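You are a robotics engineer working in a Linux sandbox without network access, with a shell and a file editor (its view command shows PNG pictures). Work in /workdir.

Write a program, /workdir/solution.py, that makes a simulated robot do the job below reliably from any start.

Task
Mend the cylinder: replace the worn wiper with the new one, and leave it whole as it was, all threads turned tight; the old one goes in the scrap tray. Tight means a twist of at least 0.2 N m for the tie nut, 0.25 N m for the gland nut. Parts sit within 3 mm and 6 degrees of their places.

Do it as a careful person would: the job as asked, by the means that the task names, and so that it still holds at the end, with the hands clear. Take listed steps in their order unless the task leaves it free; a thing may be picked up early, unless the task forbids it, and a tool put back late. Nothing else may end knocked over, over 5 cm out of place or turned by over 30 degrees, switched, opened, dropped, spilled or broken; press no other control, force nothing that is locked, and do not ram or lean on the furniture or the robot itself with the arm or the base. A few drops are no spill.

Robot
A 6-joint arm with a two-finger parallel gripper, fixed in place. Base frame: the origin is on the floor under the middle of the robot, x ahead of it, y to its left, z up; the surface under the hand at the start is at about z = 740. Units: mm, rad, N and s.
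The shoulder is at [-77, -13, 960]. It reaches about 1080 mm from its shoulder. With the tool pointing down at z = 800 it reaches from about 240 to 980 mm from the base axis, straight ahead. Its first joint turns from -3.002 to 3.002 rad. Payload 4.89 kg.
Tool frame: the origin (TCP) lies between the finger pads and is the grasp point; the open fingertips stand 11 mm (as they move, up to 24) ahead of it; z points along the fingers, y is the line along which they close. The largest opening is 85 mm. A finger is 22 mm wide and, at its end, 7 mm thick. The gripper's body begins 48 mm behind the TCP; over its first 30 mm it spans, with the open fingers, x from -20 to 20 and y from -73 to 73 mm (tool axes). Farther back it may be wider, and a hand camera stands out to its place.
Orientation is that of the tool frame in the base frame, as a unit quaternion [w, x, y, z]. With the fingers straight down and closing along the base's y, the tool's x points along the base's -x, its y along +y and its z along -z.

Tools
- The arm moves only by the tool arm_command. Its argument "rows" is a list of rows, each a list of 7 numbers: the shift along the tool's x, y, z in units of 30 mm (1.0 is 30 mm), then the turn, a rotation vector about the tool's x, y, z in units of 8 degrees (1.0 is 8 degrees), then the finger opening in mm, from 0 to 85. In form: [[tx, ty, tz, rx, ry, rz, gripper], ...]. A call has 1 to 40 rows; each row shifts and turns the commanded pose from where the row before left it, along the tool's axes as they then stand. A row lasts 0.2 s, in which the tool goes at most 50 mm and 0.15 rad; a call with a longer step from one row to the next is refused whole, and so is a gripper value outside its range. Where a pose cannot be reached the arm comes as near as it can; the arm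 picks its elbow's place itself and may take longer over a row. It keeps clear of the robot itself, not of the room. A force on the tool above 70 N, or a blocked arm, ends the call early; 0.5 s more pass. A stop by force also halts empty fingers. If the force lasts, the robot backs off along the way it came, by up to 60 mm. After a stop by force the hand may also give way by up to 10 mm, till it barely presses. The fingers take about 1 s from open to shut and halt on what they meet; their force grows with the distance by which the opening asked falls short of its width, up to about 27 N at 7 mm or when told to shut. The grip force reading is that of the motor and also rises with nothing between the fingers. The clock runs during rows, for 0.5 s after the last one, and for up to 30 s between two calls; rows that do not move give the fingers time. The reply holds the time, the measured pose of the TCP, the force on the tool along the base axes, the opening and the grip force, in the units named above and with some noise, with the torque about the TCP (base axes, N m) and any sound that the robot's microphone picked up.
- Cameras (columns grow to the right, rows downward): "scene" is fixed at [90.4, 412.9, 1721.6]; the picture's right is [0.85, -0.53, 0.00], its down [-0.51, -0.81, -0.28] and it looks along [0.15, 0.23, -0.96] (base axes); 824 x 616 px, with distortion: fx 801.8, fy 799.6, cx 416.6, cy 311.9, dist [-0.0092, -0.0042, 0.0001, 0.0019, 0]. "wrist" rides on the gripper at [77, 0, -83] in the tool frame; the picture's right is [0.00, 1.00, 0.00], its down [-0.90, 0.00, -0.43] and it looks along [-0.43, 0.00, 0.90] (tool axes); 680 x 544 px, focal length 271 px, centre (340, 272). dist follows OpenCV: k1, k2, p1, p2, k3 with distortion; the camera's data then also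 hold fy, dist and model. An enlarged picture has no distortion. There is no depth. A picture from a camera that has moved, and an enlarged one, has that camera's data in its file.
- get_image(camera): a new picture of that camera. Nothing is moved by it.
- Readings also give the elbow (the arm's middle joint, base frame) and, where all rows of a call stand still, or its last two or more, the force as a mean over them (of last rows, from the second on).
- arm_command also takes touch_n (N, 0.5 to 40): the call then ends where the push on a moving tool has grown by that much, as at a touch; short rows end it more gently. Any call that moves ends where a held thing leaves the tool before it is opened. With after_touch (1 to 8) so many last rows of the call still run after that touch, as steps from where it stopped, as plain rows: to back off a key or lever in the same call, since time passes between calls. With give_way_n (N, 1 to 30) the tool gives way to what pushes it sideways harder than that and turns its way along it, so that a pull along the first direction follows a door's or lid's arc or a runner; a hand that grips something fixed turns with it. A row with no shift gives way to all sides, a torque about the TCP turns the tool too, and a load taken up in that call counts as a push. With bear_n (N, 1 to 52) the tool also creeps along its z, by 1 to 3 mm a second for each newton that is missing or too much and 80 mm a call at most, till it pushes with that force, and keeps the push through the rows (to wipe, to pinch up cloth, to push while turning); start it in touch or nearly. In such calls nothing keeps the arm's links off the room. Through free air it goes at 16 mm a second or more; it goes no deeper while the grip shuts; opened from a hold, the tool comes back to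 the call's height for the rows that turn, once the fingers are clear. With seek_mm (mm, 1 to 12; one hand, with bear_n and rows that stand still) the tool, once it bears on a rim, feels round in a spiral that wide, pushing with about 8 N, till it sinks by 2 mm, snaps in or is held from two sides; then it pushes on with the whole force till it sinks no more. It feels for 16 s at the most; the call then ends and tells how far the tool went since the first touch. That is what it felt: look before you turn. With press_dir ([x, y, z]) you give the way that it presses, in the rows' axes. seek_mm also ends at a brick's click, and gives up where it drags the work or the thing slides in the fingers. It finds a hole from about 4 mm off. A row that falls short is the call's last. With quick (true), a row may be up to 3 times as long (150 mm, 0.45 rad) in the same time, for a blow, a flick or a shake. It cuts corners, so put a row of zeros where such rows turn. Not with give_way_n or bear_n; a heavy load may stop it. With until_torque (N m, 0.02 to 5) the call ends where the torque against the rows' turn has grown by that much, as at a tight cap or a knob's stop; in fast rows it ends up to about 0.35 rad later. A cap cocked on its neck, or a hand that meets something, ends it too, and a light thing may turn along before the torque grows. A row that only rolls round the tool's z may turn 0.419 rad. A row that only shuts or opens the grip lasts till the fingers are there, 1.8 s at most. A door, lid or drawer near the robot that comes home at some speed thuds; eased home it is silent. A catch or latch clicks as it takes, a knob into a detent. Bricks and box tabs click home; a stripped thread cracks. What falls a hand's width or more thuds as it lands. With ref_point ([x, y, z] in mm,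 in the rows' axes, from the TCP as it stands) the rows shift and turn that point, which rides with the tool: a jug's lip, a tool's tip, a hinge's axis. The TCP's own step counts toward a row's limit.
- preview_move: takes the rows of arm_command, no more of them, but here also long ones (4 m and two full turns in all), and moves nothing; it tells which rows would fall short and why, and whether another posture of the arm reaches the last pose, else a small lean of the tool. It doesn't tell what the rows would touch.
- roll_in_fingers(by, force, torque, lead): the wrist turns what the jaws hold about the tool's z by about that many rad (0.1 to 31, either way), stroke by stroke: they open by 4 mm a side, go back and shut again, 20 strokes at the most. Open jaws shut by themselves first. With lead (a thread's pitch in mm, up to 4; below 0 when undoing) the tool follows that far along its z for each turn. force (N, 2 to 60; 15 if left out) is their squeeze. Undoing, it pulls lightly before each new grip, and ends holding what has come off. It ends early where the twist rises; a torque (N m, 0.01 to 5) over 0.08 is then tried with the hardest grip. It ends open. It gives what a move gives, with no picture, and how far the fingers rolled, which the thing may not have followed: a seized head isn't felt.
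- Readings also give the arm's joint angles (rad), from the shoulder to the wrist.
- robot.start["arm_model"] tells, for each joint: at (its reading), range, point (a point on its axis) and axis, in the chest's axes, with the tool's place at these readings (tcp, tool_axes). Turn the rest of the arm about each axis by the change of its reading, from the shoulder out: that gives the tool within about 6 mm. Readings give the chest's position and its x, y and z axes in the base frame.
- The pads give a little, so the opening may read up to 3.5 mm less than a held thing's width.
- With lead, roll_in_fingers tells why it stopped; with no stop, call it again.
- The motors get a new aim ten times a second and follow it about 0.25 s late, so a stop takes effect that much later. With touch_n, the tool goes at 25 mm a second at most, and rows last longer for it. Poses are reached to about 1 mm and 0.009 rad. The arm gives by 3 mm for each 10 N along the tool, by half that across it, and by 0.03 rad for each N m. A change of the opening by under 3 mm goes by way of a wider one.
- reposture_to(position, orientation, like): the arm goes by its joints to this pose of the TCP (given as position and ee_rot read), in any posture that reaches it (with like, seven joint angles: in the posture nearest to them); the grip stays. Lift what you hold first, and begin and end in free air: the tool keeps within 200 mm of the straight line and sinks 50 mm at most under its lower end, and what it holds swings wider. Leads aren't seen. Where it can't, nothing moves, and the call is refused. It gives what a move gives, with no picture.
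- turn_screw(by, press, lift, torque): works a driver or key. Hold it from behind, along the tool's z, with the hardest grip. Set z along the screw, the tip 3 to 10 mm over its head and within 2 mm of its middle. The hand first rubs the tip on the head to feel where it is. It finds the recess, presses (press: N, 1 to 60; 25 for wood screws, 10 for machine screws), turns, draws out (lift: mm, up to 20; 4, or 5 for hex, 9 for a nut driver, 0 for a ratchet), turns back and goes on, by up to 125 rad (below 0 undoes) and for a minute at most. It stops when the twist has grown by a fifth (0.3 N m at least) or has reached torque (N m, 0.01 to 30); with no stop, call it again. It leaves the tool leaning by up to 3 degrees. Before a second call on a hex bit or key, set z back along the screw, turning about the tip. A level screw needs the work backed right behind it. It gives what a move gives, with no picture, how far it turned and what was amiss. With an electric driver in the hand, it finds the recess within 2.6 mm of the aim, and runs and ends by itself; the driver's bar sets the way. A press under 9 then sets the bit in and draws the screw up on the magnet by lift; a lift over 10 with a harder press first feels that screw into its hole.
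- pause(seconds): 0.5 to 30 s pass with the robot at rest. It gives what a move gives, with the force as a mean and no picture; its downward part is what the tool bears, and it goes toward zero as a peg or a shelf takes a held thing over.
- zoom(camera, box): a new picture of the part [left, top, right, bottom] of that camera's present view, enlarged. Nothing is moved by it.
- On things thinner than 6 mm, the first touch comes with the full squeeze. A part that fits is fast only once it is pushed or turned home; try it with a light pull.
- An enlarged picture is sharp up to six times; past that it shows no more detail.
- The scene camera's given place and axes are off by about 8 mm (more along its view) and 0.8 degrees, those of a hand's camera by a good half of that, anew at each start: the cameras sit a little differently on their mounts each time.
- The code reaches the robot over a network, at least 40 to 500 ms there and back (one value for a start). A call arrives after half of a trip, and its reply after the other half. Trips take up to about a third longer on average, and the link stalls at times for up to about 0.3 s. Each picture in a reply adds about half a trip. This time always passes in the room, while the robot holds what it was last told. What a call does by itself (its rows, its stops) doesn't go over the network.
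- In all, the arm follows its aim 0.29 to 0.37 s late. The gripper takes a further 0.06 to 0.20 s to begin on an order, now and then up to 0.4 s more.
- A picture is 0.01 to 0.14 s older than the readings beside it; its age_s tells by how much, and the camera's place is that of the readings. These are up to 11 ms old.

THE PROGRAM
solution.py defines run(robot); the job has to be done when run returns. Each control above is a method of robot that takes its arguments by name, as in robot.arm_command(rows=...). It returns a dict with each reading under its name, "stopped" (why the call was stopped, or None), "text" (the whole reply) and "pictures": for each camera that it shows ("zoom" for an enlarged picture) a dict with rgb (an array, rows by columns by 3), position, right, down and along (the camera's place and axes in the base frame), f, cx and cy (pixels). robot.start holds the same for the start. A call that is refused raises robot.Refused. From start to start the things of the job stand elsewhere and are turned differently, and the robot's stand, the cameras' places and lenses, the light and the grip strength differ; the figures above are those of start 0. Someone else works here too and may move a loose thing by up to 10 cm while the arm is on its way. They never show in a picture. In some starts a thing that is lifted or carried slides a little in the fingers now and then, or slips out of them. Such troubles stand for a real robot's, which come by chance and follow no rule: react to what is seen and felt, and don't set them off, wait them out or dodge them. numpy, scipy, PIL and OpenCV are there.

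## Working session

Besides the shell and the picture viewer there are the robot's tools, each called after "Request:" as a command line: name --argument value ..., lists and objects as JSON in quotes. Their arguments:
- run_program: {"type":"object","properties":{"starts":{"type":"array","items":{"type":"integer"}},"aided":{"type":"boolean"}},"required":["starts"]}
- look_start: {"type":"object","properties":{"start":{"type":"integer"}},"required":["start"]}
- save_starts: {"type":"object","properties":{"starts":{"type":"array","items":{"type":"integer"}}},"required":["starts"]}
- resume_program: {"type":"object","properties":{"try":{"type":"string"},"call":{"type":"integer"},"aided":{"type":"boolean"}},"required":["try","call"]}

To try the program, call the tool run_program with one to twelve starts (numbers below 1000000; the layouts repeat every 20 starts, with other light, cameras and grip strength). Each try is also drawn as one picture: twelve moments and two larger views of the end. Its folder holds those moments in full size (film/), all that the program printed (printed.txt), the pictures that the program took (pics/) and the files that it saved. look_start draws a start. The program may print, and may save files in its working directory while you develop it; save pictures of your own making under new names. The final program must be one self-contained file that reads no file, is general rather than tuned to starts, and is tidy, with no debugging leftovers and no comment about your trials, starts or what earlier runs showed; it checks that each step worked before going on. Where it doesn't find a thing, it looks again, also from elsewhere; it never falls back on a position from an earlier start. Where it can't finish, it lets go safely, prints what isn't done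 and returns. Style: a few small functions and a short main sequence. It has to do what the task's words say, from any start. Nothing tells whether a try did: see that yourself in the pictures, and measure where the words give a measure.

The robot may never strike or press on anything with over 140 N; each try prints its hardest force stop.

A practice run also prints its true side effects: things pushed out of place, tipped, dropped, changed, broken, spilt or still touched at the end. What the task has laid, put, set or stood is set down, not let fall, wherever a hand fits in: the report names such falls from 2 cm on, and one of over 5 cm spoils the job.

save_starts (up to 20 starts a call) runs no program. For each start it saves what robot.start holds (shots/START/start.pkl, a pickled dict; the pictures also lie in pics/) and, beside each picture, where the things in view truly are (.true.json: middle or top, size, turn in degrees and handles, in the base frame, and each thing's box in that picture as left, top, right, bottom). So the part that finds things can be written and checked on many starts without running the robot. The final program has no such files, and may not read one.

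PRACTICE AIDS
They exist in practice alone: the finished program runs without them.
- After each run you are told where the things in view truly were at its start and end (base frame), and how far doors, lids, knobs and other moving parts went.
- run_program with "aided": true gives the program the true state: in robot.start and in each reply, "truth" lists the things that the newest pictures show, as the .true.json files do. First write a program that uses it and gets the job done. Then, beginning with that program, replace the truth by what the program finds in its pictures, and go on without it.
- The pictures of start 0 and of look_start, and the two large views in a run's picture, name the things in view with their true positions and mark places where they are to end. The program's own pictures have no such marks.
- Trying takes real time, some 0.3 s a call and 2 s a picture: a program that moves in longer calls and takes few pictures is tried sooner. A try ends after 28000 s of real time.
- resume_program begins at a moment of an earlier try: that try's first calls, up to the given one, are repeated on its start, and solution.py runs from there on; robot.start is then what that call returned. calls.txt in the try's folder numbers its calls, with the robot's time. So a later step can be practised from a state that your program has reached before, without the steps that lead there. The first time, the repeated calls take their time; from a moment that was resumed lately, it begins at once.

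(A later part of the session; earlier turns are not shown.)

```bash
cd /workdir; ls; cat dev/core.py
```

```text
all.txt
dev
pics
runs
shots
solution.py
start0
v
"""Replaces the worn wiper of the clamp cylinder and leaves every thread tight.

Places are in mm, in the cylinder's frame once that is found: the origin is its foot on the table,
y points away from the robot and z up. A "turn" is the hand's roll, clockwise seen from above.
"""
from collections import namedtuple

import cv2
import numpy as np
from numpy.linalg import inv, norm
from scipy.optimize import least_squares
from scipy.spatial.transform import Rotation

X, Y, UP = np.eye(3)
FLAT = X + Y
TABLE = 740.0       # in the base frame
ROD_TOP = 157.0
TRAVEL = 215.0      # with the tool at this height, a held part clears the cylinder
PITCH = 1.5         # of the gland nut's thread
STROKE = 2.35       # the wrist turns this far to either side of its middle

# seat: height of the top face when fitted; grip: height of the tool over that face when holding it
Part = namedtuple("Part", "name shade radius height hole seat grip")
PAD = Part("clamp pad", "orange", 15.0, 15.2, 0.0, 163.2, 11.0)
GLAND = Part("gland nut", "steel", 22.5, 32.0, 10.0, 135.0, 5.0)
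WORN = Part("worn wiper", "brown", 14.5, 11.0, 8.5, 130.0, 15.0)
NEW = Part("new wiper", "green", 14.5, 11.0, 8.5, 130.0, 15.0)
TIE = Part("tie nut", "steel", 13.0, 15.0, 4.5, 112.0, 12.0)
TIE_SPOTS = np.array([[39.0, -39, 0], [39, 39, 0], [-39, 39, 0], [-39, -39, 0]])

# The cylinder as upright posts (x, y, radius, height); the hand as balls (x, y, z, radius).
CYLINDER = [(0, 0, 55, 97), (0, 0, 23, 165), (76, 0, 14, 115), (-76, 0, 14, 45),
            *[(x, y, 17, 112) for x, y, _ in TIE_SPOTS],
            *[(x, y, 22, 20) for x in (-80, -40, 0, 40, 80) for y in (-40, 40)]]
HAND = np.array([(x, side * y, z, radius) for side in (-1, 1) for x, y, z, radius in (
    (0, 24, 16, 10), (0, 30, -5, 14), (0, 42, -30, 18), (0, 45, -62, 23), (0, 0, -110, 45),
    (77, 22, -90, 24))], float)

# How much a pixel looks like each material; a step of 1 is a clear edge.
SHADES = {
    "steel": lambda r, g, b: 4 * np.log(b),
    "green": lambda r, g, b: np.clip(8 * (g - r) / (g + r), 0, 2),
    "orange": lambda r, g, b: np.clip(np.minimum(8 * (r - g) / (r + g) - 1, 16 * (g - b) / r - 1), 0, 2),
    "red": lambda r, g, b: np.minimum(8 * (r - g) / (r + g) - 1, 3.8 - 16 * (g - b) / r),
    "brown": lambda r, g, b: -4 * np.log(r) - 24 * np.maximum(g - r, 0) / (g + r),
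    "table": lambda r, g, b: np.log(np.dstack([r / g, b / g, g ** 0.25])),
}


class Trouble(Exception):
    """A step did not work."""


def pose(shift=(0, 0, 0), turn=(0, 0, 0)):
    matrix = np.eye(4)
    matrix[:3, :3], matrix[:3, 3] = Rotation.from_rotvec(turn).as_matrix(), shift
    return matrix


def hand_pose(place, turn, lean=0.0):
    """Fingers down; at turn 0 the camera is on the robot's side. "lean" is about the tool's y."""
    return pose(place, (np.pi / 2 - turn) * UP) @ pose(turn=(np.pi + lean) * Y)


def carry(matrix, points):
    return points @ matrix[:3, :3].T + matrix[:3, 3]


def grid(middle, span, step, u=X, v=Y):
    ticks = np.arange(-span, span + step / 2, step)
    return middle + ticks[None, :, None] * u + ticks[:, None, None] * v


# Seeing

def camera_pose(picture):
    columns = [picture[key] for key in ("right", "down", "along", "position")]
    matrix = np.vstack([np.column_stack(columns), [0, 0, 0, 1]])
    return pose(matrix[:3, 3], Rotation.from_matrix(matrix[:3, :3]).as_rotvec())


class View:
    """A picture and the pose of its camera."""

    def __init__(self, picture, camera):
        self.picture, self.camera, self.shades = picture, camera, {}

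    def project(self, points):
        lens = self.picture
        local = carry(inv(self.camera), points)
        pixels = local[..., :2] / np.maximum(local[..., 2:], 1)
        return pixels * (lens["f"], lens.get("fy", lens["f"])) + (lens["cx"], lens["cy"])

    def sample(self, shade, points):
        """The shade at a rows x columns x 3 array of places; NaN outside the picture."""
        if shade not in self.shades:
            rgb = cv2.GaussianBlur(self.picture["rgb"].astype(np.float32), (0, 0), 0.8) + 6
            self.shades[shade] = SHADES[shade](*cv2.split(rgb)).astype(np.float32)
        pixels = (self.project(points) - 0.5).astype(np.float32)
        return cv2.remap(self.shades[shade], pixels, None, cv2.INTER_LINEAR, borderValue=(np.nan,) * 4)


def match(view, part, tops, gap, axis=UP):
    """How well (up to 1) the part's edges show if the middle of its top face is at each of "tops"."""
    u = np.cross(axis, view.camera[:3, 0])
    angles = np.linspace(0, 2 * np.pi, 48, endpoint=False)[:, None]
    out = (np.cos(angles) * u + np.sin(angles) * np.cross(axis, u)) / norm(u)
    tops = tops.reshape(-1, 1, 3)
    rim = tops + part.radius * out
    if part.shade == "steel":
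        rim, out = np.hstack([rim, tops + part.hole * out[::2]]), np.vstack([out, -out[::2]])
    else:
        near_side = ((view.camera[:3, 3] - rim) * out).sum(-1, keepdims=True) > 0
        rim = rim - near_side * part.height * axis
    steps = view.sample(part.shade, rim - gap * out) - view.sample(part.shade, rim + gap * out)
    return np.nan_to_num(np.tanh(steps)).mean(1)


def locate(view, part, guess, span, u=X, v=Y, axis=UP):
    """Searches the plane through "guess" along u and v; gives the part's top and how well it fits."""
    score = 0
    for step in (3.0, 1.2, 0.45, 0.15):
        if span >= 2 * step:
            tops = grid(guess, span, step, u, v).reshape(-1, 3)
            scores = match(view, part, tops, max(step, 0.4), axis)
            guess, span = tops[scores.argmax()], 2 * step
            score = max(score, scores.max()) if step < 2 else 0
    return guess, score


def patches(view, shade, middle, span, least):
    """Middles and side lengths of a shade's patches on the level plane through "middle"."""
    def outlines(mask):
        return cv2.findContours(mask, cv2.RETR_EXTERNAL, cv2.CHAIN_APPROX_SIMPLE)[0]

    places = grid(middle, span, 2.0)
    mask = (view.sample(shade, places) > 1).astype(np.uint8)
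    mask = cv2.drawContours(mask, outlines(mask), -1, 1, cv2.FILLED)
    disc = cv2.getStructuringElement(cv2.MORPH_ELLIPSE, (least // 4 * 2 + 1,) * 2)
    found = sorted(outlines(cv2.morphologyEx(mask, cv2.MORPH_OPEN, disc)), key=cv2.contourArea)[::-1]
    return [(places[0, 0] + 2 * np.array([*at, 0]), 2 * np.sort(sides))
            for at, sides, _ in map(cv2.minAreaRect, found)]


def spot_cylinder(view, span):
    """The foot and the turn (to a quarter) of an orange pad amid four nuts, or None."""
    best, found = 0.5, None
    for top, _ in patches(view, "orange", PAD.seat * UP, span, 14)[:12]:
        top, score = locate(view, PAD, top, 15)
        feet = grid(top * FLAT, 6, 1.5).reshape(-1, 3)
        for yaw in np.arange(-np.pi / 4, np.pi / 4, 0.04) if score > 0.4 else ():
            tops = carry(pose(TIE.seat * UP, yaw * UP), TIE_SPOTS)
            scores = np.mean([match(view, TIE, feet + top, 2.0) for top in tops], 0)
            if scores.max() > best:
                best, found = scores.max(), pose(feet[scores.argmax()], yaw * UP)
    return found


# Moving

class Arm:
    """The robot's arm, fingers and hand camera, in the frame that "frame" puts in the base frame."""

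    def __init__(self, robot):
        self.robot, self.reply, self.frame = robot, robot.start, np.eye(4)
        self.lens = robot.start["pictures"]["wrist"]
        self.mount = inv(self.tool) @ camera_pose(self.lens)
        self.opening, self.held = 85.0, None

    @property
    def tool(self):
        turn = Rotation.from_quat(np.roll(self.reply["ee_rot"], -1)).as_rotvec()
        return inv(self.frame) @ pose(self.reply["position"], turn)

    @property
    def place(self):
        return self.tool[:3, 3]

    @property
    def force(self):
        return self.frame[:3, :3].T @ self.reply["force"]

    @property
    def middle(self):
        """The turn at which the wrist is in the middle of its range."""
        axes = self.tool @ pose(turn=-self.reply["joint angles"][-1] * UP)
        return np.arctan2(axes[1, 1], -axes[0, 1])

    @property
    def turn(self):
        return self.middle + self.reply["joint angles"][-1]

    def send(self, steps, **limit):
        """Makes the steps (shift and turn, in tool axes); tells whether the given limit ended them."""
        rows = np.column_stack([steps / np.repeat([30, np.radians(8)], 3), [self.opening] * len(steps)])
        for first in range(0, len(rows), 40):
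            self.reply = self.robot.arm_command(rows=rows[first:first + 40].tolist(), **limit)
            if self.held and not self.holds(self.held):
                part, self.held = self.held, None
                raise Trouble(f"the {part.name} left the fingers")
            if self.reply["stopped"]:
                if not limit:
                    raise Trouble(self.reply["stopped"])
                return True
        return False

    def go(self, place, turn=None, lean=0.0, pace=25.0, **limit):
        """A straight move of at most "pace" mm a row; without a limit it starts and ends softly."""
        start = np.r_[self.place, self.turn, np.arcsin(self.tool[2, 0])]
        way = np.r_[place, start[3] if turn is None else turn, lean] - start
        shares = np.linspace(0, 1, int(max(norm(way[:3]) / pace, norm(way[3:]) / 0.09)) + 2)[1:]
        if not limit:
            shares = np.r_[np.sin(shares * np.pi / 2) ** 2, 1]
        poses = [self.tool] + [hand_pose(q[:3], *q[3:]) for q in start + shares[:, None] * way]
        steps = [inv(a) @ b for a, b in zip(poses, poses[1:])]
        return self.send(np.array([[*s[:3, 3], *Rotation.from_matrix(s[:3, :3]).as_rotvec()]
                                   for s in steps]), **limit)

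    def settle(self, place, turn, lean=0.0):
        """Goes to a pose and nudges the tool until it is as near as the arm allows."""
        for tolerance in (0.4, 0.5, 0.6, 0.7, 0.8, 1.2):
            self.go(place, turn, lean)
            miss = self.place - place
            if norm(miss[:2]) < tolerance and abs(miss[2]) < 2 * tolerance:
                return

    def rise(self):
        self.go(self.place * FLAT + max(self.place[2], TRAVEL) * UP, pace=15)

    def roll(self, angle, lead=0.0, pace=0.4, **limit):
        """Turns about the tool's axis and follows a thread with that lead."""
        count = int(abs(angle) / pace) + 1
        step = np.array([0, 0, lead / (2 * np.pi), 0, 0, 1]) * angle / count
        return self.send(np.tile(step, (count, 1)), **limit)

    def fingers(self, opening):
        self.opening, self.held = opening, None
        self.send(np.zeros((1, 6)))

    def holds(self, part):
        return abs(self.reply["grip_width"] - 2 * part.radius) < 4

    def clasp(self, part):
        self.fingers(0)
        if not self.holds(part):
            raise Trouble(f"the fingers did not shut on the {part.name}")

    def look(self, at=None, half=50.0):
        """The hand camera's view, enlarged to "half" mm round a place if one is given."""
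        self.reply = self.robot.pause(seconds=0.5)
        view = View(self.lens, self.tool @ self.mount)
        if at is None:
            return View(self.robot.get_image(camera="wrist")["pictures"]["wrist"], view.camera)
        size = np.array(self.lens["rgb"].shape[1::-1])
        reach = size * min(0.5, self.lens["f"] * half / norm(at - view.camera[:3, 3]) / size[1])
        middle = np.clip(view.project(at), reach, size - reach)
        box = np.r_[middle - reach, middle + reach].round().astype(int).tolist()
        return View(self.robot.zoom(camera="wrist", box=box)["pictures"]["zoom"], view.camera)


# Finding things

def find_cylinder(arm):
    """Puts the arm's frame roughly at the cylinder: a hint from the scene camera, else a sweep."""
    picture = arm.robot.start["pictures"]["scene"]
    hint = spot_cylinder(View(picture, pose(-TABLE * UP) @ camera_pose(picture)), 1100)
    bearing = np.arctan2(*arm.place[1::-1])
    sweep = [pose(turn=(bearing + a) * UP) @ pose(720 * X) for a in (0, -0.4, -0.8, -1.2, 0.4, 0.8, 1.2)]
    for x, y in [spot[:2, 3] for spot in ([] if hint is None else [hint]) + sweep]:
        arm.frame = pose((x, y, TABLE), (np.arctan2(y, x) - np.pi / 2) * UP)
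        arm.go(arm.place * FLAT + max(arm.place[2], 330) * UP)
        arm.go(330 * UP, 0)
        found = spot_cylinder(arm.look(), 450)
        if found is not None:
            arm.frame = arm.frame @ found
            return
    raise Trouble("the cylinder is not to be seen")


def calibrate(arm):
    """Fits the camera's mount and the cylinder's frame to views of the four tie nuts."""
    views, tools, tops = [], [], TIE_SPOTS + TIE.seat * UP
    for place, turn, lean in (((0, 0, 260), -1.4, 0), ((0, 0, 200), -1.4, 0), ((-45, -30, 215), 0, -0.35),
                              ((45, 0, 215), 0, 0.3), ((0, 0, 200), 1.5, 0), ((0, 0, 260), 1.5, 0)):
        arm.go(place, turn, lean)
        views.append(arm.look(TIE.seat * UP, 75))
        tools.append(arm.tool)

    def misfit(fix):
        for view, tool in zip(views, tools):
            view.camera = inv(pose(fix[:3], fix[3] * UP)) @ tool @ arm.mount @ pose(fix[4:7], fix[7:])
        misses = [(view.project(top) - pixel) * 200 / view.picture["f"] for view, top, pixel in seen]
        return np.r_[np.ravel(misses), fix * [0, 0, 0.3, 0, 0.01, 0.01, 0.01, 10, 10, 10]]

    fix = np.zeros(10)
    for span in (21, 6, 2.4):
        hits = [(view, top, *locate(view, TIE, top, span)) for view in views for top in tops]
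        seen = [(view, top, view.project(at)) for view, top, at, score in hits if score > 0.4]
        fix = least_squares(misfit, fix, loss="soft_l1", f_scale=0.3, x_scale="jac").x
        error = np.abs(misfit(fix)).mean()
        note("calibrate", len(seen), error, fix)
    if len(seen) < 16 or error > 0.6:
        raise Trouble("the tie nuts are not seen well enough to measure the cylinder")
    arm.frame, arm.mount = arm.frame @ pose(fix[:3], fix[3] * UP), arm.mount @ pose(fix[4:7], fix[7:])


def outlooks(arm):
    """Views of the table from several places in turn."""
    arm.rise()
    for place in ((0, -20, 320), (-140, 0, 320), (140, 0, 320), (0, -160, 320)):
        arm.go(place, 0)
        yield arm.look()


def spot_tray(view):
    for middle, sides in patches(view, "red", 28 * UP, 450, 34):
        note("tray", middle, sides)
        if norm(sides - (85, 110)) < 18:
            return middle * FLAT
    return None


def spot_part(view, part):
    """The top of a part that stands on the table in front of the poster, or None."""
    hits = [locate(view, part, np.array([x, -80.0, part.height]), 255) for x in (-150, 150)]
    top, score = max(hits, key=lambda hit: hit[1])
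    note("spot", part.name, top, score)
    return top if score > 0.55 else None


def free_spot(view):
    """A place near the cylinder, on the robot's side, with bare table all round it."""
    places = grid(-150 * Y, 300, 3.0)
    colours = view.sample("table", places)
    usual = np.nanmedian(colours[places[..., 1] < -70], 0)
    bare = (norm(colours - usual, axis=-1) < 0.2).astype(np.uint8)
    room = 3 * cv2.distanceTransform(cv2.medianBlur(bare, 3), cv2.DIST_L2, 5) * (places[..., 1] < -130)
    best = (np.minimum(room, 60) - 0.05 * norm(places, axis=-1)).argmax()
    note("free", places.reshape(-1, 3)[best], room.flat[best])
    if room.flat[best] < 35:
        raise Trouble("there is no free place on the table")
    return places.reshape(-1, 3)[best]


def roomy_turn(arm, place, posts=()):
    """The turn that keeps the hand at "place" farthest from the cylinder, poster and other posts."""
    posts = np.array([*CYLINDER, *posts], float)
    poster = max(110, place[1] + 25)

    def room(turn):
        balls = carry(hand_pose(place, turn), HAND[:, :3])
        aside = norm(balls[:, None, :2] - posts[:, :2], axis=-1) - posts[:, 2]
        gaps = np.maximum(aside, balls[:, 2:] - posts[:, 3]).min(1)
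        gaps = np.minimum(gaps, 0.9 * (poster + balls[:, 2] / 2 - balls[:, 1])) - HAND[:, 3]
        return -np.exp(-gaps / 6).sum() - 0.02 * abs(turn)

    return max(arm.middle + np.linspace(-STROKE, STROKE, 48), key=room)


def in_hand(arm, part):
    """The held part's top in tool axes."""
    tool = arm.tool[:3, :3]
    guess = arm.place - part.grip * UP
    view = arm.look(guess - part.height / 2 * UP, part.radius + 17)
    top, score = locate(view, part, guess, 12, tool[:, 0], tool[:, 2], -tool[:, 2])
    note("in hand", part.name, carry(inv(arm.tool), top), score)
    return carry(inv(arm.tool), top if score > 0.35 else guess)


def seated(arm, part):
    """Whether the part is seen at its place on the rod."""
    arm.rise()
    arm.go(TRAVEL * UP, 0)
    top, score = locate(arm.look(part.seat * UP, 40), part, part.seat * UP, 12, 0 * Y, UP)
    note("seated", part.name, top - part.seat * UP, score)
    return score > 0.45 and norm(top - part.seat * UP) < 2


# Handling parts

def reach_for(arm, part, top, turn):
    """Lowers the open fingers round a part."""
    arm.fingers(2 * part.radius + 14)
    arm.settle(top + (part.grip + 30) * UP, turn)
    if arm.go(top + part.grip * UP, turn, pace=4, touch_n=6):
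        raise Trouble(f"the fingers met something on the way to the {part.name}")
    arm.settle(top + part.grip * UP, turn)


def pull_off(arm, part):
    arm.go(TRAVEL * UP, 0)
    reach_for(arm, part, part.seat * UP, 0)
    arm.clasp(part)
    arm.held = part
    arm.go((ROD_TOP + part.height + part.grip + 15) * UP, 0, pace=4)
    arm.rise()


def pick_up(arm, part):
    """Finds a part on the table, looks again from close by, and lifts it."""
    for view in outlooks(arm):
        top, tray = spot_part(view, part), spot_tray(view)
        if top is None:
            continue
        turn = roomy_turn(arm, top + part.grip * UP, [] if tray is None else [(*tray[:2], 62, 28)])
        arm.fingers(2 * part.radius + 14)
        arm.go(top * FLAT + TRAVEL * UP, turn)
        arm.go(top + (part.grip + 50) * UP, turn)
        top, score = locate(arm.look(top, 45), part, top, 15)
        note("close", top, score, turn)
        if score > 0.55:
            reach_for(arm, part, top, turn)
            arm.clasp(part)
            arm.held = part
            return arm.rise()
        arm.rise()
    raise Trouble(f"the {part.name} is not to be seen on the table")


def set_down(arm, part, spot):
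    """Lowers the held part until it touches what lies under "spot", and lets go."""
    turn = roomy_turn(arm, spot + (part.height + part.grip) * UP)
    arm.go(spot * FLAT + TRAVEL * UP, turn)
    in_hand(arm, part)
    rest = spot + (part.height + part.grip) * UP
    arm.go(rest + 18 * UP, turn)
    if not arm.go(rest - 14 * UP, turn, pace=2, touch_n=3):
        raise Trouble(f"nothing bears the {part.name}")
    arm.fingers(2 * part.radius + 10)
    arm.rise()


def park(arm):
    arm.go((0, -90, TRAVEL + 15), 0)
    set_down(arm, arm.held, free_spot(arm.look()))


def scrap(arm):
    for view in outlooks(arm):
        tray = spot_tray(view)
        if tray is not None:
            return set_down(arm, WORN, tray + 4 * UP)
    raise Trouble("the scrap tray is not to be seen")


def put_on(arm, part, slack=1.5):
    """Lowers the held part over the rod until its top is within "slack" of its seat."""
    arm.go(TRAVEL * UP, 0)
    goal = part.seat * UP - hand_pose((0, 0, 0), 0)[:3, :3] @ in_hand(arm, part)
    arm.settle(goal + (ROD_TOP + part.height + 4 - part.seat) * UP, 0)
    for _ in range(5):
        arm.go(goal - 5 * UP, 0, pace=1.5, touch_n=10)
        note("put on", arm.place - goal, arm.force)
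        if arm.place[2] < goal[2] + slack:
            arm.fingers(2 * part.radius + 12)
            return
        goal += 0.2 * arm.force * FLAT
    raise Trouble(f"the {part.name} does not go onto the rod")


# Threads

def regrip(arm, part, spot, turn):
    arm.fingers(2 * part.radius + 9)
    arm.roll(turn - arm.turn)
    arm.settle(spot + (part.seat + part.grip) * UP, turn)
    arm.clasp(part)


def unscrew(arm):
    """Turns the gland nut back, stroke by stroke, until it follows a light pull."""
    arm.go(TRAVEL * UP, 0)
    reach_for(arm, GLAND, GLAND.seat * UP, 0)
    for _ in range(12):
        regrip(arm, GLAND, 0, arm.middle + STROKE)
        arm.roll(-2 * STROKE, PITCH)
        height = arm.place[2]
        arm.go(arm.place + 4 * UP)
        if arm.place[2] > height + 2.5:
            arm.held = GLAND
            arm.go((ROD_TOP + GLAND.height + 15) * UP, pace=4)
            return arm.rise()
        arm.go(arm.place - 4 * UP)
    raise Trouble("the gland nut does not come off")


def tighten(arm, part, spot, turn, twist):
    """Turns in small steps until the nut bears well over "twist" N m; grips anew if the fingers slide."""
    for margin in (1.75, 1.75, 1.5, 1.35):
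        regrip(arm, part, spot, turn)
        for _ in range(13):
            arm.roll(0.06)
            note("twist", part.name, arm.reply["moment"][2])
            if arm.reply["moment"][2] > margin * twist:
                arm.fingers(2 * part.radius + 10)
                return True
    return False


def screw_on(arm):
    """Runs the gland nut down its thread and tightens it."""
    for _ in range(14):
        regrip(arm, GLAND, 0, arm.middle - STROKE)
        arm.go(arm.place - UP)
        if arm.roll(2 * STROKE, PITCH, pace=0.2, until_torque=0.25) and tighten(arm, GLAND, 0, 0, 0.25):
            return
    raise Trouble("the gland nut does not get tight")


def tighten_tie_nuts(arm):
    for spot in TIE_SPOTS:
        turn = np.pi / 4 * np.sign(spot[0] * spot[1]) - 0.33
        arm.go(spot + TRAVEL * UP, turn)
        reach_for(arm, TIE, spot + TIE.seat * UP, turn)
        if not tighten(arm, TIE, spot, turn, 0.2):
            raise Trouble("a tie nut does not get tight")
        arm.rise()


def note(*words):
    pass


def run(robot):
    arm = Arm(robot)
    find_cylinder(arm)
    calibrate(arm)
    seated(arm, PAD)
    pull_off(arm, PAD)
    park(arm)
    seated(arm, GLAND)
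    unscrew(arm)
    park(arm)
    seated(arm, WORN)
    pull_off(arm, WORN)
    scrap(arm)
    tighten_tie_nuts(arm)
    pick_up(arm, NEW)
    put_on(arm, NEW)
    seated(arm, NEW)
    pick_up(arm, GLAND)
    put_on(arm, GLAND, 8)
    screw_on(arm)
    seated(arm, GLAND)
    pick_up(arm, PAD)
    put_on(arm, PAD)
    seated(arm, PAD)
    arm.go((0, -60, 300), 0)
```

```bash
cd /workdir; cat dev/hook.py; cat dev/tl.sh; cat dev/load.py; cat dev/sheet.py; cat dev/x1.py; ls dev runs; nproc
```

```text
# ---- development only
import pickle as _pk, traceback as _tb, sys as _sys
np.set_printoptions(precision=2, suppress=True, linewidth=200)
_log = []; _pics = []; _arm = []; _n = [0]
def note(*w):
    _log.append('  # ' + ' '.join('%.2f' % x if isinstance(x, float) else str(x) for x in w))
_init = Arm.__init__
def _i(self, robot):
    _init(self, robot); _arm.append(self)
Arm.__init__ = _i
class _Proxy:
    def __init__(s, r): s._r = r; s.start = r.start; s.Refused = r.Refused
    def __getattr__(s, name):
        def f(**kw):
            r = getattr(s._r, name)(**kw); _n[0] += 1
            who = [x.name for x in _tb.extract_stack()[:-1] if x.name not in ('send', 'run', '<module>', '<lambda>')][-3:]
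            a = _arm[-1]
            if 'position' in r:
                old, a.reply = a.reply, r
                heard = [l for l in r['text'].split('\n') if 'heard' in l]
                _log.append('%d %.0f %s p%s t%.2f z%s F%s M%s w%.1f/%.0f %s %s' % (_n[0], r['clock'], '>'.join(who), a.place.round(1), a.turn, (a.tool[:2, 2] * 1000).round().astype(int), a.force.round(1), r['moment'], r['grip_width'], r['grip_force'], (r['stopped'] or '')[:90], heard or ''))
                a.reply = old
            for k, p in r.get('pictures', {}).items():
                q = {x: y for x, y in p.items() if x != 'rgb'}
                _pics.append(dict(n=_n[0], who=who, kind=k, lens=q, tool=a.tool, mount=a.mount, frame=a.frame, truth=r.get('truth')))
                for t in r.get('truth') or []:
                    if t['name'] in ('wiper', 'worn wiper', 'gland nut', 'clamp pad', 'scrap tray', 'tie nut'):
                        c = carry(inv(a.frame), np.array(t['centre'], float)); key = (t['name'], tuple(np.round(c[:2] / 30)) if t['name'] == 'tie nut' else 0)
                        val = (t['centre'], t['yaw'], t['tilt'])
                        if _seen.get(key) != val:
                            _seen[key] = val; d = carry(inv(a.tool), c)
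                            _log.append('  T %s %s yaw %s tilt %s z %s %s' % (t['name'], c.round(1), t['yaw'], t['tilt'], np.array(t['foot_top_z']) - 740, ('tool %s' % d.round(1)) if norm(d) < 45 else ''))
            return r
        return f
_seen = {}
_run = run
def run(robot):
    try:
        _run(_Proxy(robot))
    except Exception:
        print(_tb.format_exc().strip().split('\n')[-1], [x.name for x in _tb.extract_tb(_sys.exc_info()[2])][2:])
        _arm[-1].robot.pause(seconds=3); _arm[-1].robot.get_image(camera='wrist'); _arm[-1].robot.get_image(camera='scene')
    finally:
        print('clock', _arm[-1].reply['clock'], 'calls', _n[0])
        open('log.txt', 'w').write('\n'.join(_log) + '\n'); _pk.dump(_pics, open('pics.pkl', 'wb'))
_go = Arm.go
def _g(self, place, *a, **k):
    r = _go(self, place, *a, **k)
    if not r and norm(self.place - place) > 2.5: note('miss', (self.place - place).round(1))
    return r
Arm.go = _g
#!/bin/bash
# tl.sh run n : tail of the log
grep -v "T tie" runs/$1/log.txt | tail -$2 | sed 's/_run_code>//; s/stopped in row/STOP/; s/the force on the tool changed.*/touch/' | cut -c1-170
import pickle,cv2,numpy as np,glob
def load(d):
    L=pickle.load(open(d+'/log.pkl','rb'))
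    for e in L: e['pic']['rgb']=cv2.imdecode(e['pic'].pop('png'),1)
    return L
def tile(ims,cols,path,w=None):
    if w: ims=[cv2.resize(i,(w,int(i.shape[0]*w/i.shape[1])),interpolation=cv2.INTER_AREA) for i in ims]
    h=max(i.shape[0] for i in ims); w=max(i.shape[1] for i in ims)
    W=np.zeros((h*((len(ims)+cols-1)//cols),w*cols,3),np.uint8)
    for k,i in enumerate(ims):
        if i.ndim==2: i=np.dstack([i]*3)
        W[(k//cols)*h:(k//cols)*h+i.shape[0],(k%cols)*w:(k%cols)*w+i.shape[1]]=i
    cv2.imwrite(path,W[:,:,::-1])
import sys,glob
from PIL import Image,ImageDraw
out=sys.argv[1]; cols=int(sys.argv[2]); w=int(sys.argv[3]); f=sys.argv[4:]
h=int(w*.8)
W=Image.new('RGB',(cols*w,h*((len(f)+cols-1)//cols)))
for i,n in enumerate(f):
    im=Image.open(n).convert('RGB'); k=min(w/im.width,h/im.height); im=im.resize((int(im.width*k),int(im.height*k)),Image.LANCZOS)
    ImageDraw.Draw(im).text((3,3),n.split('/')[-1],fill=(255,255,0))
    W.paste(im,((i%cols)*w,(i//cols)*h))
W.save(out)

def run(robot):
    robot.start["pictures"]=robot.get_image(camera="wrist")["pictures"]
    arm=Arm(robot); arm.frame=pose((707.1,381.8,740),-np.pi/4*UP); arm.opening=39
    def ang(spot):
        r=robot.get_image(camera='wrist')
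        return [-45-t['yaw'] for t in r['truth'] if t['name']=='tie nut' and norm((carry(inv(arm.frame),np.array(t['centre']))-spot)[:2])<5][0]
    for k,spot in enumerate(TIE_SPOTS):
        turn = np.pi / 4 * np.sign(spot[0] * spot[1])
        arm.go(spot + TRAVEL * UP, turn)
        reach_for(arm, TIE, spot + TIE.seat * UP, turn)
        for j in range(7):
            s=[0,-.1,-.15+.08*j,-.2+.1*j][k]
            regrip(arm,TIE,spot,turn+s)
            out=['%d s%.2f m%.2f'%(k,s,arm.reply['moment'][2])]
            for i in range(3):
                arm.roll(.06); m=arm.reply['moment'][2]
                arm.reply=robot.pause(seconds=.6); m2=arm.reply['moment'][2]
                arm.reply=robot.pause(seconds=1.5); m3=arm.reply['moment'][2]
                out.append('| t%5.1f %.2f %.2f %.2f a%2d'%(np.degrees(arm.turn-turn),m,m2,m3,ang(spot)))
            print(*out)
        arm.fingers(38); print('end',ang(spot)); arm.rise()
dev:
base.py
core.py
e1.py
e10.py
e2.py
e3.py
e4.py
e5.py
e6.py
e7.py
e8.py
e9.py
hook.py
load.py
see.py
sheet.py
t1.py
t2.py
t3.py
t4.py
t5.py
t6.py
t7.py
tl.sh
x1.py

runs:
002_start0
003_start0
004_start0
005_start0
006_start0
007_start0
008_start0
009_start1
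009_start13
009_start16
009_start18
009_start4
009_start9
010_start16
011_start13
012_start18
012_start4
013_start0
013_start15
013_start16
013_start4
014_start4
015_start4
016_start1
016_start12
016_start13
016_start15
016_start16
016_start2
016_start3
016_start5
016_start6
016_start7
016_start8
016_start9
2
```

```bash
cd /workdir; cat all.txt | head -60; ls runs/016_start16 runs/016_start16/film runs/016_start16/pics | head -80; bash dev/tl.sh 016_start16 25
```

```text
0 [-116.4, 430.5, 1072.5] [-0.001, 0.0, 1.0, -0.001] [1.667, -0.094, 0.0, 1.841, 1.745, 1.569, 1.667] [0.2, 0.0, 960.1] [  90.4  412.9 1721.6] [ 0.1468  0.2325 -0.9614] 801.8 (616, 824, 3) 271.0 (544, 680, 3) None
     cylinder barrel [280.0, 670.0, 793.0] [58.0, 58.0, 55.0] 0.0 [766.0, 821.0]
     piston rod [280.0, 670.0, 835.0] [49.0, 49.0, 125.0] 0.0 [772.0, 897.0]
     cylinder head [297.0, 670.0, 834.0] [136.0, 102.0, 34.0] 0.0 [817.0, 851.0]
     wiper [113.0, 683.0, 745.0] [29.0, 29.0, 11.0] 27.0 [740.0, 751.0]
     tie nut [241.0, 631.0, 844.0] [26.0, 26.0, 15.0] 0.0 [837.0, 852.0]
     tie nut [241.0, 709.0, 844.0] [26.0, 26.0, 15.0] 0.0 [837.0, 852.0]
     tie nut [319.0, 631.0, 844.0] [26.0, 26.0, 15.0] 0.0 [837.0, 852.0]
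     tie nut [319.0, 709.0, 844.0] [26.0, 26.0, 15.0] 0.0 [837.0, 852.0]
     port cap [204.0, 670.0, 776.0] [19.0, 19.0, 14.0] 0.0 [769.0, 784.0]
     port cap [356.0, 670.0, 847.0] [19.0, 19.0, 14.0] 0.0 [840.0, 855.0]
     gland nut [280.0, 670.0, 859.0] [46.0, 46.0, 32.0] 0.0 [843.0, 875.0]
     clamp pad [280.0, 670.0, 896.0] [30.0, 30.0, 16.0] 0.0 [888.0, 905.0]
     scrap [318.0, 519.0, 744.0] [104.0, 79.0] 47.0 None
1 [621.2, -100.4, 1043.9] [0.0, 0.0, 1.0, 0.0] [-0.415, 0.173, 0.0, 1.635, 1.81, 1.571, -0.415] [-0.1, 0.2, 959.9] [ 603.3   25.4 1748.5] [ 0.0439  0.3224 -0.9456] 765.4 (616, 824, 3) 271.0 (544, 680, 3) None
     cylinder head [684.0, 405.0, 834.0] [136.0, 102.0, 34.0] -45.0 [817.0, 851.0]
     wiper [810.0, 272.0, 745.0] [29.0, 29.0, 11.0] 29.0 [740.0, 751.0]
     tie nut [617.0, 417.0, 844.0] [26.0, 26.0, 15.0] -45.0 [837.0, 852.0]
     tie nut [672.0, 472.0, 844.0] [26.0, 26.0, 15.0] -45.0 [837.0, 852.0]
     tie nut [672.0, 362.0, 844.0] [26.0, 26.0, 15.0] -45.0 [837.0, 852.0]
     tie nut [727.0, 417.0, 844.0] [26.0, 26.0, 15.0] -45.0 [837.0, 852.0]
     port cap [618.0, 471.0, 776.0] [19.0, 19.0, 14.0] -45.0 [769.0, 784.0]
     port cap [725.0, 364.0, 847.0] [19.0, 19.0, 14.0] -45.0 [840.0, 855.0]
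     gland nut [672.0, 417.0, 859.0] [46.0, 46.0, 32.0] -45.0 [843.0, 875.0]
     clamp pad [672.0, 417.0, 896.0] [30.0, 30.0, 16.0] -45.0 [888.0, 905.0]
     scrap [636.0, 217.0, 744.0] [104.0, 79.0] 25.0 None
     scrap tray [636.0, 217.0, 754.0] [110.0, 85.0, 28.0] 25.0 [740.0, 768.0]
2 [386.0, 486.2, 1068.4] [0.0, -0.001, 1.0, 0.0] [0.749, 0.197, 0.0, 1.543, 1.74, 1.571, 0.749] [-0.0, -0.1, 959.9] [ 526.3  153.2 1749.9] [ 0.2919  0.0843 -0.9527] 827.9 (616, 824, 3) 271.0 (544, 680, 3) None
     cylinder barrel [742.0, 347.0, 793.0] [58.0, 58.0, 55.0] -45.0 [766.0, 821.0]
     piston rod [742.0, 347.0, 835.0] [49.0, 49.0, 125.0] -45.0 [772.0, 897.0]
     cylinder head [754.0, 335.0, 834.0] [136.0, 102.0, 34.0] -45.0 [817.0, 851.0]
     wiper [696.0, 149.0, 745.0] [29.0, 29.0, 11.0] -157.0 [740.0, 751.0]
     tie nut [687.0, 347.0, 844.0] [26.0, 26.0, 15.0] -45.0 [837.0, 852.0]
     tie nut [742.0, 402.0, 844.0] [26.0, 26.0, 15.0] -45.0 [837.0, 852.0]
     tie nut [742.0, 291.0, 844.0] [26.0, 26.0, 15.0] -45.0 [837.0, 852.0]
     tie nut [798.0, 347.0, 844.0] [26.0, 26.0, 15.0] -45.0 [837.0, 852.0]
     port cap [689.0, 400.0, 776.0] [19.0, 19.0, 14.0] -45.0 [769.0, 784.0]
     port cap [796.0, 293.0, 847.0] [19.0, 19.0, 14.0] -45.0 [840.0, 855.0]
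     gland nut [742.0, 347.0, 859.0] [46.0, 46.0, 32.0] -45.0 [843.0, 875.0]
     clamp pad [742.0, 347.0, 896.0] [30.0, 30.0, 16.0] -45.0 [888.0, 905.0]
     scrap [892.0, 132.0, 744.0] [104.0, 79.0] 82.0 None
3 [285.5, 443.4, 1120.9] [0.0, 0.0, 1.0, 0.0] [0.827, -0.03, 0.0, 1.656, 1.627, 1.571, 0.827] [0.0, -0.0, 959.9] [ 520.9  192.6 1787.8] [ 0.0984  0.2045 -0.9739] 693.6 (616, 824, 3) 271.0 (544, 680, 3) None
     cylinder barrel [778.0, 311.0, 793.0] [58.0, 58.0, 55.0] -45.0 [766.0, 821.0]
     piston rod [778.0, 311.0, 835.0] [49.0, 49.0, 125.0] -45.0 [772.0, 897.0]
     cylinder head [790.0, 299.0, 834.0] [136.0, 102.0, 34.0] -45.0 [817.0, 851.0]
     wiper [623.0, 447.0, 745.0] [29.0, 29.0, 11.0] 61.0 [740.0, 751.0]
     tie nut [723.0, 311.0, 844.0] [26.0, 26.0, 15.0] -45.0 [837.0, 852.0]
     tie nut [778.0, 366.0, 844.0] [26.0, 26.0, 15.0] -45.0 [837.0, 852.0]
     tie nut [778.0, 256.0, 844.0] [26.0, 26.0, 15.0] -45.0 [837.0, 852.0]
     tie nut [833.0, 311.0, 844.0] [26.0, 26.0, 15.0] -45.0 [837.0, 852.0]
     port cap [724.0, 365.0, 776.0] [19.0, 19.0, 14.0] -45.0 [769.0, 784.0]
     port cap [832.0, 257.0, 847.0] [19.0, 19.0, 14.0] -45.0 [840.0, 855.0]
     gland nut [778.0, 311.0, 859.0] [46.0, 46.0, 32.0] -45.0 [843.0, 875.0]
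     clamp pad [778.0, 311.0, 896.0] [30.0, 30.0, 16.0] -45.0 [888.0, 905.0]
     scrap [936.0, 231.0, 744.0] [104.0, 79.0] 155.0 None
4 [174.1, 402.0, 1028.2] [0.0, 0.0, 1.0, 0.0] [0.967, -0.192, 0.0, 2.04, 1.847, 1.571, 0.967] [0.1, 0.1, 959.9] [ 289.2  350.7 1759.3] [ 0.4007  0.0015 -0.9162] 827.9 (616, 824, 3) 271.0 (544, 680, 3) None
     cylinder barrel [707.0, 382.0, 793.0] [58.0, 58.0, 55.0] -45.0 [766.0, 821.0]
     cylinder head [719.0, 370.0, 834.0] [136.0, 102.0, 34.0] -45.0 [817.0, 851.0]
     wiper [774.0, 495.0, 745.0] [29.0, 29.0, 11.0] 159.0 [740.0, 751.0]
     tie nut [652.0, 382.0, 844.0] [26.0, 26.0, 15.0] -45.0 [837.0, 852.0]
runs/016_start16:
calls.txt
film
film.png
log.txt
pics
pics.pkl
printed.txt
solution.py

runs/016_start16/film:
00_0s.png
01_29s.png
02_46s.png
03_68s.png
04_92s.png
05_121s.png
06_143s.png
07_180s.png
08_227s.png
09_283s.png
10_334s.png
11_391s.png

runs/016_start16/pics:
000_scene.json
000_scene.png
000_wrist.json
000_wrist.png
005_wrist.json
005_wrist.png
009_zoom.json
009_zoom.png
012_zoom.json
012_zoom.png
016_zoom.json
016_zoom.png
019_zoom.json
019_zoom.png
023_zoom.json
023_zoom.png
026_zoom.json
026_zoom.png
032_zoom.json
032_zoom.png
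050_wrist.json
050_wrist.png
054_zoom.json
054_zoom.png
064_zoom.json
064_zoom.png
144_wrist.json
144_wrist.png
147_zoom.json
147_zoom.png
156_zoom.json
156_zoom.png
173_wrist.json
173_wrist.png
176_zoom.json
176_zoom.png
274_wrist.json
274_wrist.png
280_zoom.json
280_zoom.png
287_wrist.json
287_wrist.png
288_scene.json
288_scene.png
228 359 tighten_tie_nuts>tighten>roll p[-39.2 -39.2 123.8] t0.68 z[0 6] F[ 0.5 -0.3  0.5] M[0.0, 0.02, 0.26] w24.6/25  
  # twist tie nut 0.26
229 360 tighten_tie_nuts>tighten>roll p[-39.2 -39.2 123.8] t0.74 z[0 6] F[-0.9 -1.2  0.6] M[0.04, -0.11, 0.33] w24.6/24  
  # twist tie nut 0.33
230 361 tighten_tie_nuts>tighten>roll p[-39.2 -39.2 123.8] t0.80 z[3 7] F[-0.4  0.3 -0.4] M[-0.04, -0.03, 0.4] w24.5/24  
  # twist tie nut 0.40
231 362 tighten_tie_nuts>tighten>fingers p[-39.2 -39.2 123.8] t0.81 z[3 7] F[ 0.4  0.2 -0.1] M[0.0, -0.04, -0.02] w35.7/0  
232 365 rise>_g>go p[-39.2 -39.2 214.2] t0.81 z[-2  1] F[-0.1  0.7 -0.1] M[-0.03, -0.01, 0.02] w35.7/0  
233 366 rise>_g>go p[-39.  -39.1 215.4] t0.81 z[-2  1] F[-0.1  0.3 -0.2] M[0.0, -0.02, 0.02] w35.7/0  
234 369 outlooks>_g>go p[  1.4 -20.3 319.4] t0.01 z[ 4 -6] F[0.1 0.2 0. ] M[0.04, 0.0, 0.0] w35.7/0  
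235 370 pick_up>outlooks>look p[  1.3 -20.2 319.4] t0.01 z[ 4 -6] F[ 0.1 -0.3 -0.5] M[0.02, 0.0, 0.02] w35.7/0  
  T worn wiper [254.6 -71.3   8.9] yaw -103.0 tilt 0 z [ 4. 15.] 
  # spot new wiper [103.35  79.45  11.  ] 0.8598681
  # tray [253.49 -70.88  28.  ] [ 84.71 120.42]
237 372 pick_up>fingers p[  1.3 -20.2 319.4] t0.01 z[ 4 -6] F[-0.  -0.4 -0.1] M[0.0, 0.0, 0.01] w42.8/0  
238 377 pick_up>_g>go p[101.4  79.9 216.4] t-1.81 z[-2 -3] F[-0.6 -0.2  0.3] M[-0.02, 0.04, 0.02] w42.8/0  
239 380 pick_up>_g>go p[104.1  80.   74.9] t-1.81 z[1 4] F[ 0.2 -0.1  0.3] M[0.04, 0.01, 0.03] w42.8/0  
240 381 pick_up>look p[104.1  80.   75.2] t-1.81 z[1 4] F[0.2 1.  0.1] M[0.0, -0.02, -0.03] w42.8/0  
  # close [102.3  78.1  11. ] 0.9608447 -1.81
242 382 pick_up>reach_for>fingers p[104.1  80.   75.1] t-1.81 z[1 4] F[ 0.2 -0.3  0.3] M[-0.01, -0.02, 0.0] w42.8/0  
243 383 settle>_g>go p[102.4  77.4  56.4] t-1.81 z[1 4] F[-1.   0.2  0.1] M[-0.01, 0.01, 0.0] w42.8/0  
244 384 settle>_g>go p[102.   78.9  55.7] t-1.80 z[-4 -5] F[ 0.4 -0.1  0.2] M[-0.01, 0.04, 0.01] w42.8/0  
245 385 settle>_g>go p[102.9  78.3  55.6] t-1.81 z[1 4] F[-0.3  0.5  0.2] M[-0.02, -0.03, 0.0] w42.8/0  
246 388 reach_for>_g>go p[102.1  78.9  31.7] t-1.81 z[ 1 -6] F[0.1 0.1 0.9] M[0.02, 0.03, 0.01] w42.8/0 STOP 8: touch
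247 391 _run_module_as_main>_run_code p[102.2  78.9  31.8] t-1.81 z[ 2 -4] F[-0.3  0.5  0.8] M[0.0, 0.0, -0.02] w42.8/0  
```

View /workdir/start0/pics/000_scene.png

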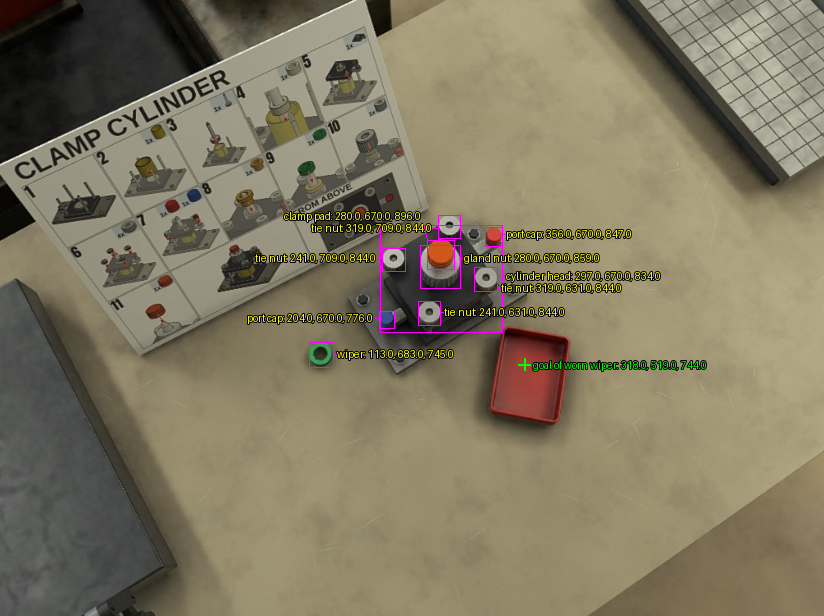

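```bash
cd /workdir; python3 - <<'E'
from PIL import Image
a=Image.open('runs/016_start16/film.png'); print(a.size)
E
python3 dev/sheet.py v/a.png 2 800 runs/016_start16/pics/287_wrist.png runs/016_start16/pics/288_scene.png runs/016_start16/film/11_391s.png runs/016_start16/pics/274_wrist.png; grep -n "246 " runs/016_start16/calls.txt | head; tail -8 runs/016_start16/calls.txt | cut -c1-400
```

```text
(1280, 1000)
246:246 387.7 s arm_command
242 381.7 s arm_command
243 382.9 s arm_command
244 384.0 s arm_command
245 385.2 s arm_command
246 387.7 s arm_command
247 391.2 s pause
248 391.3 s get_image
249 391.4 s get_image
```

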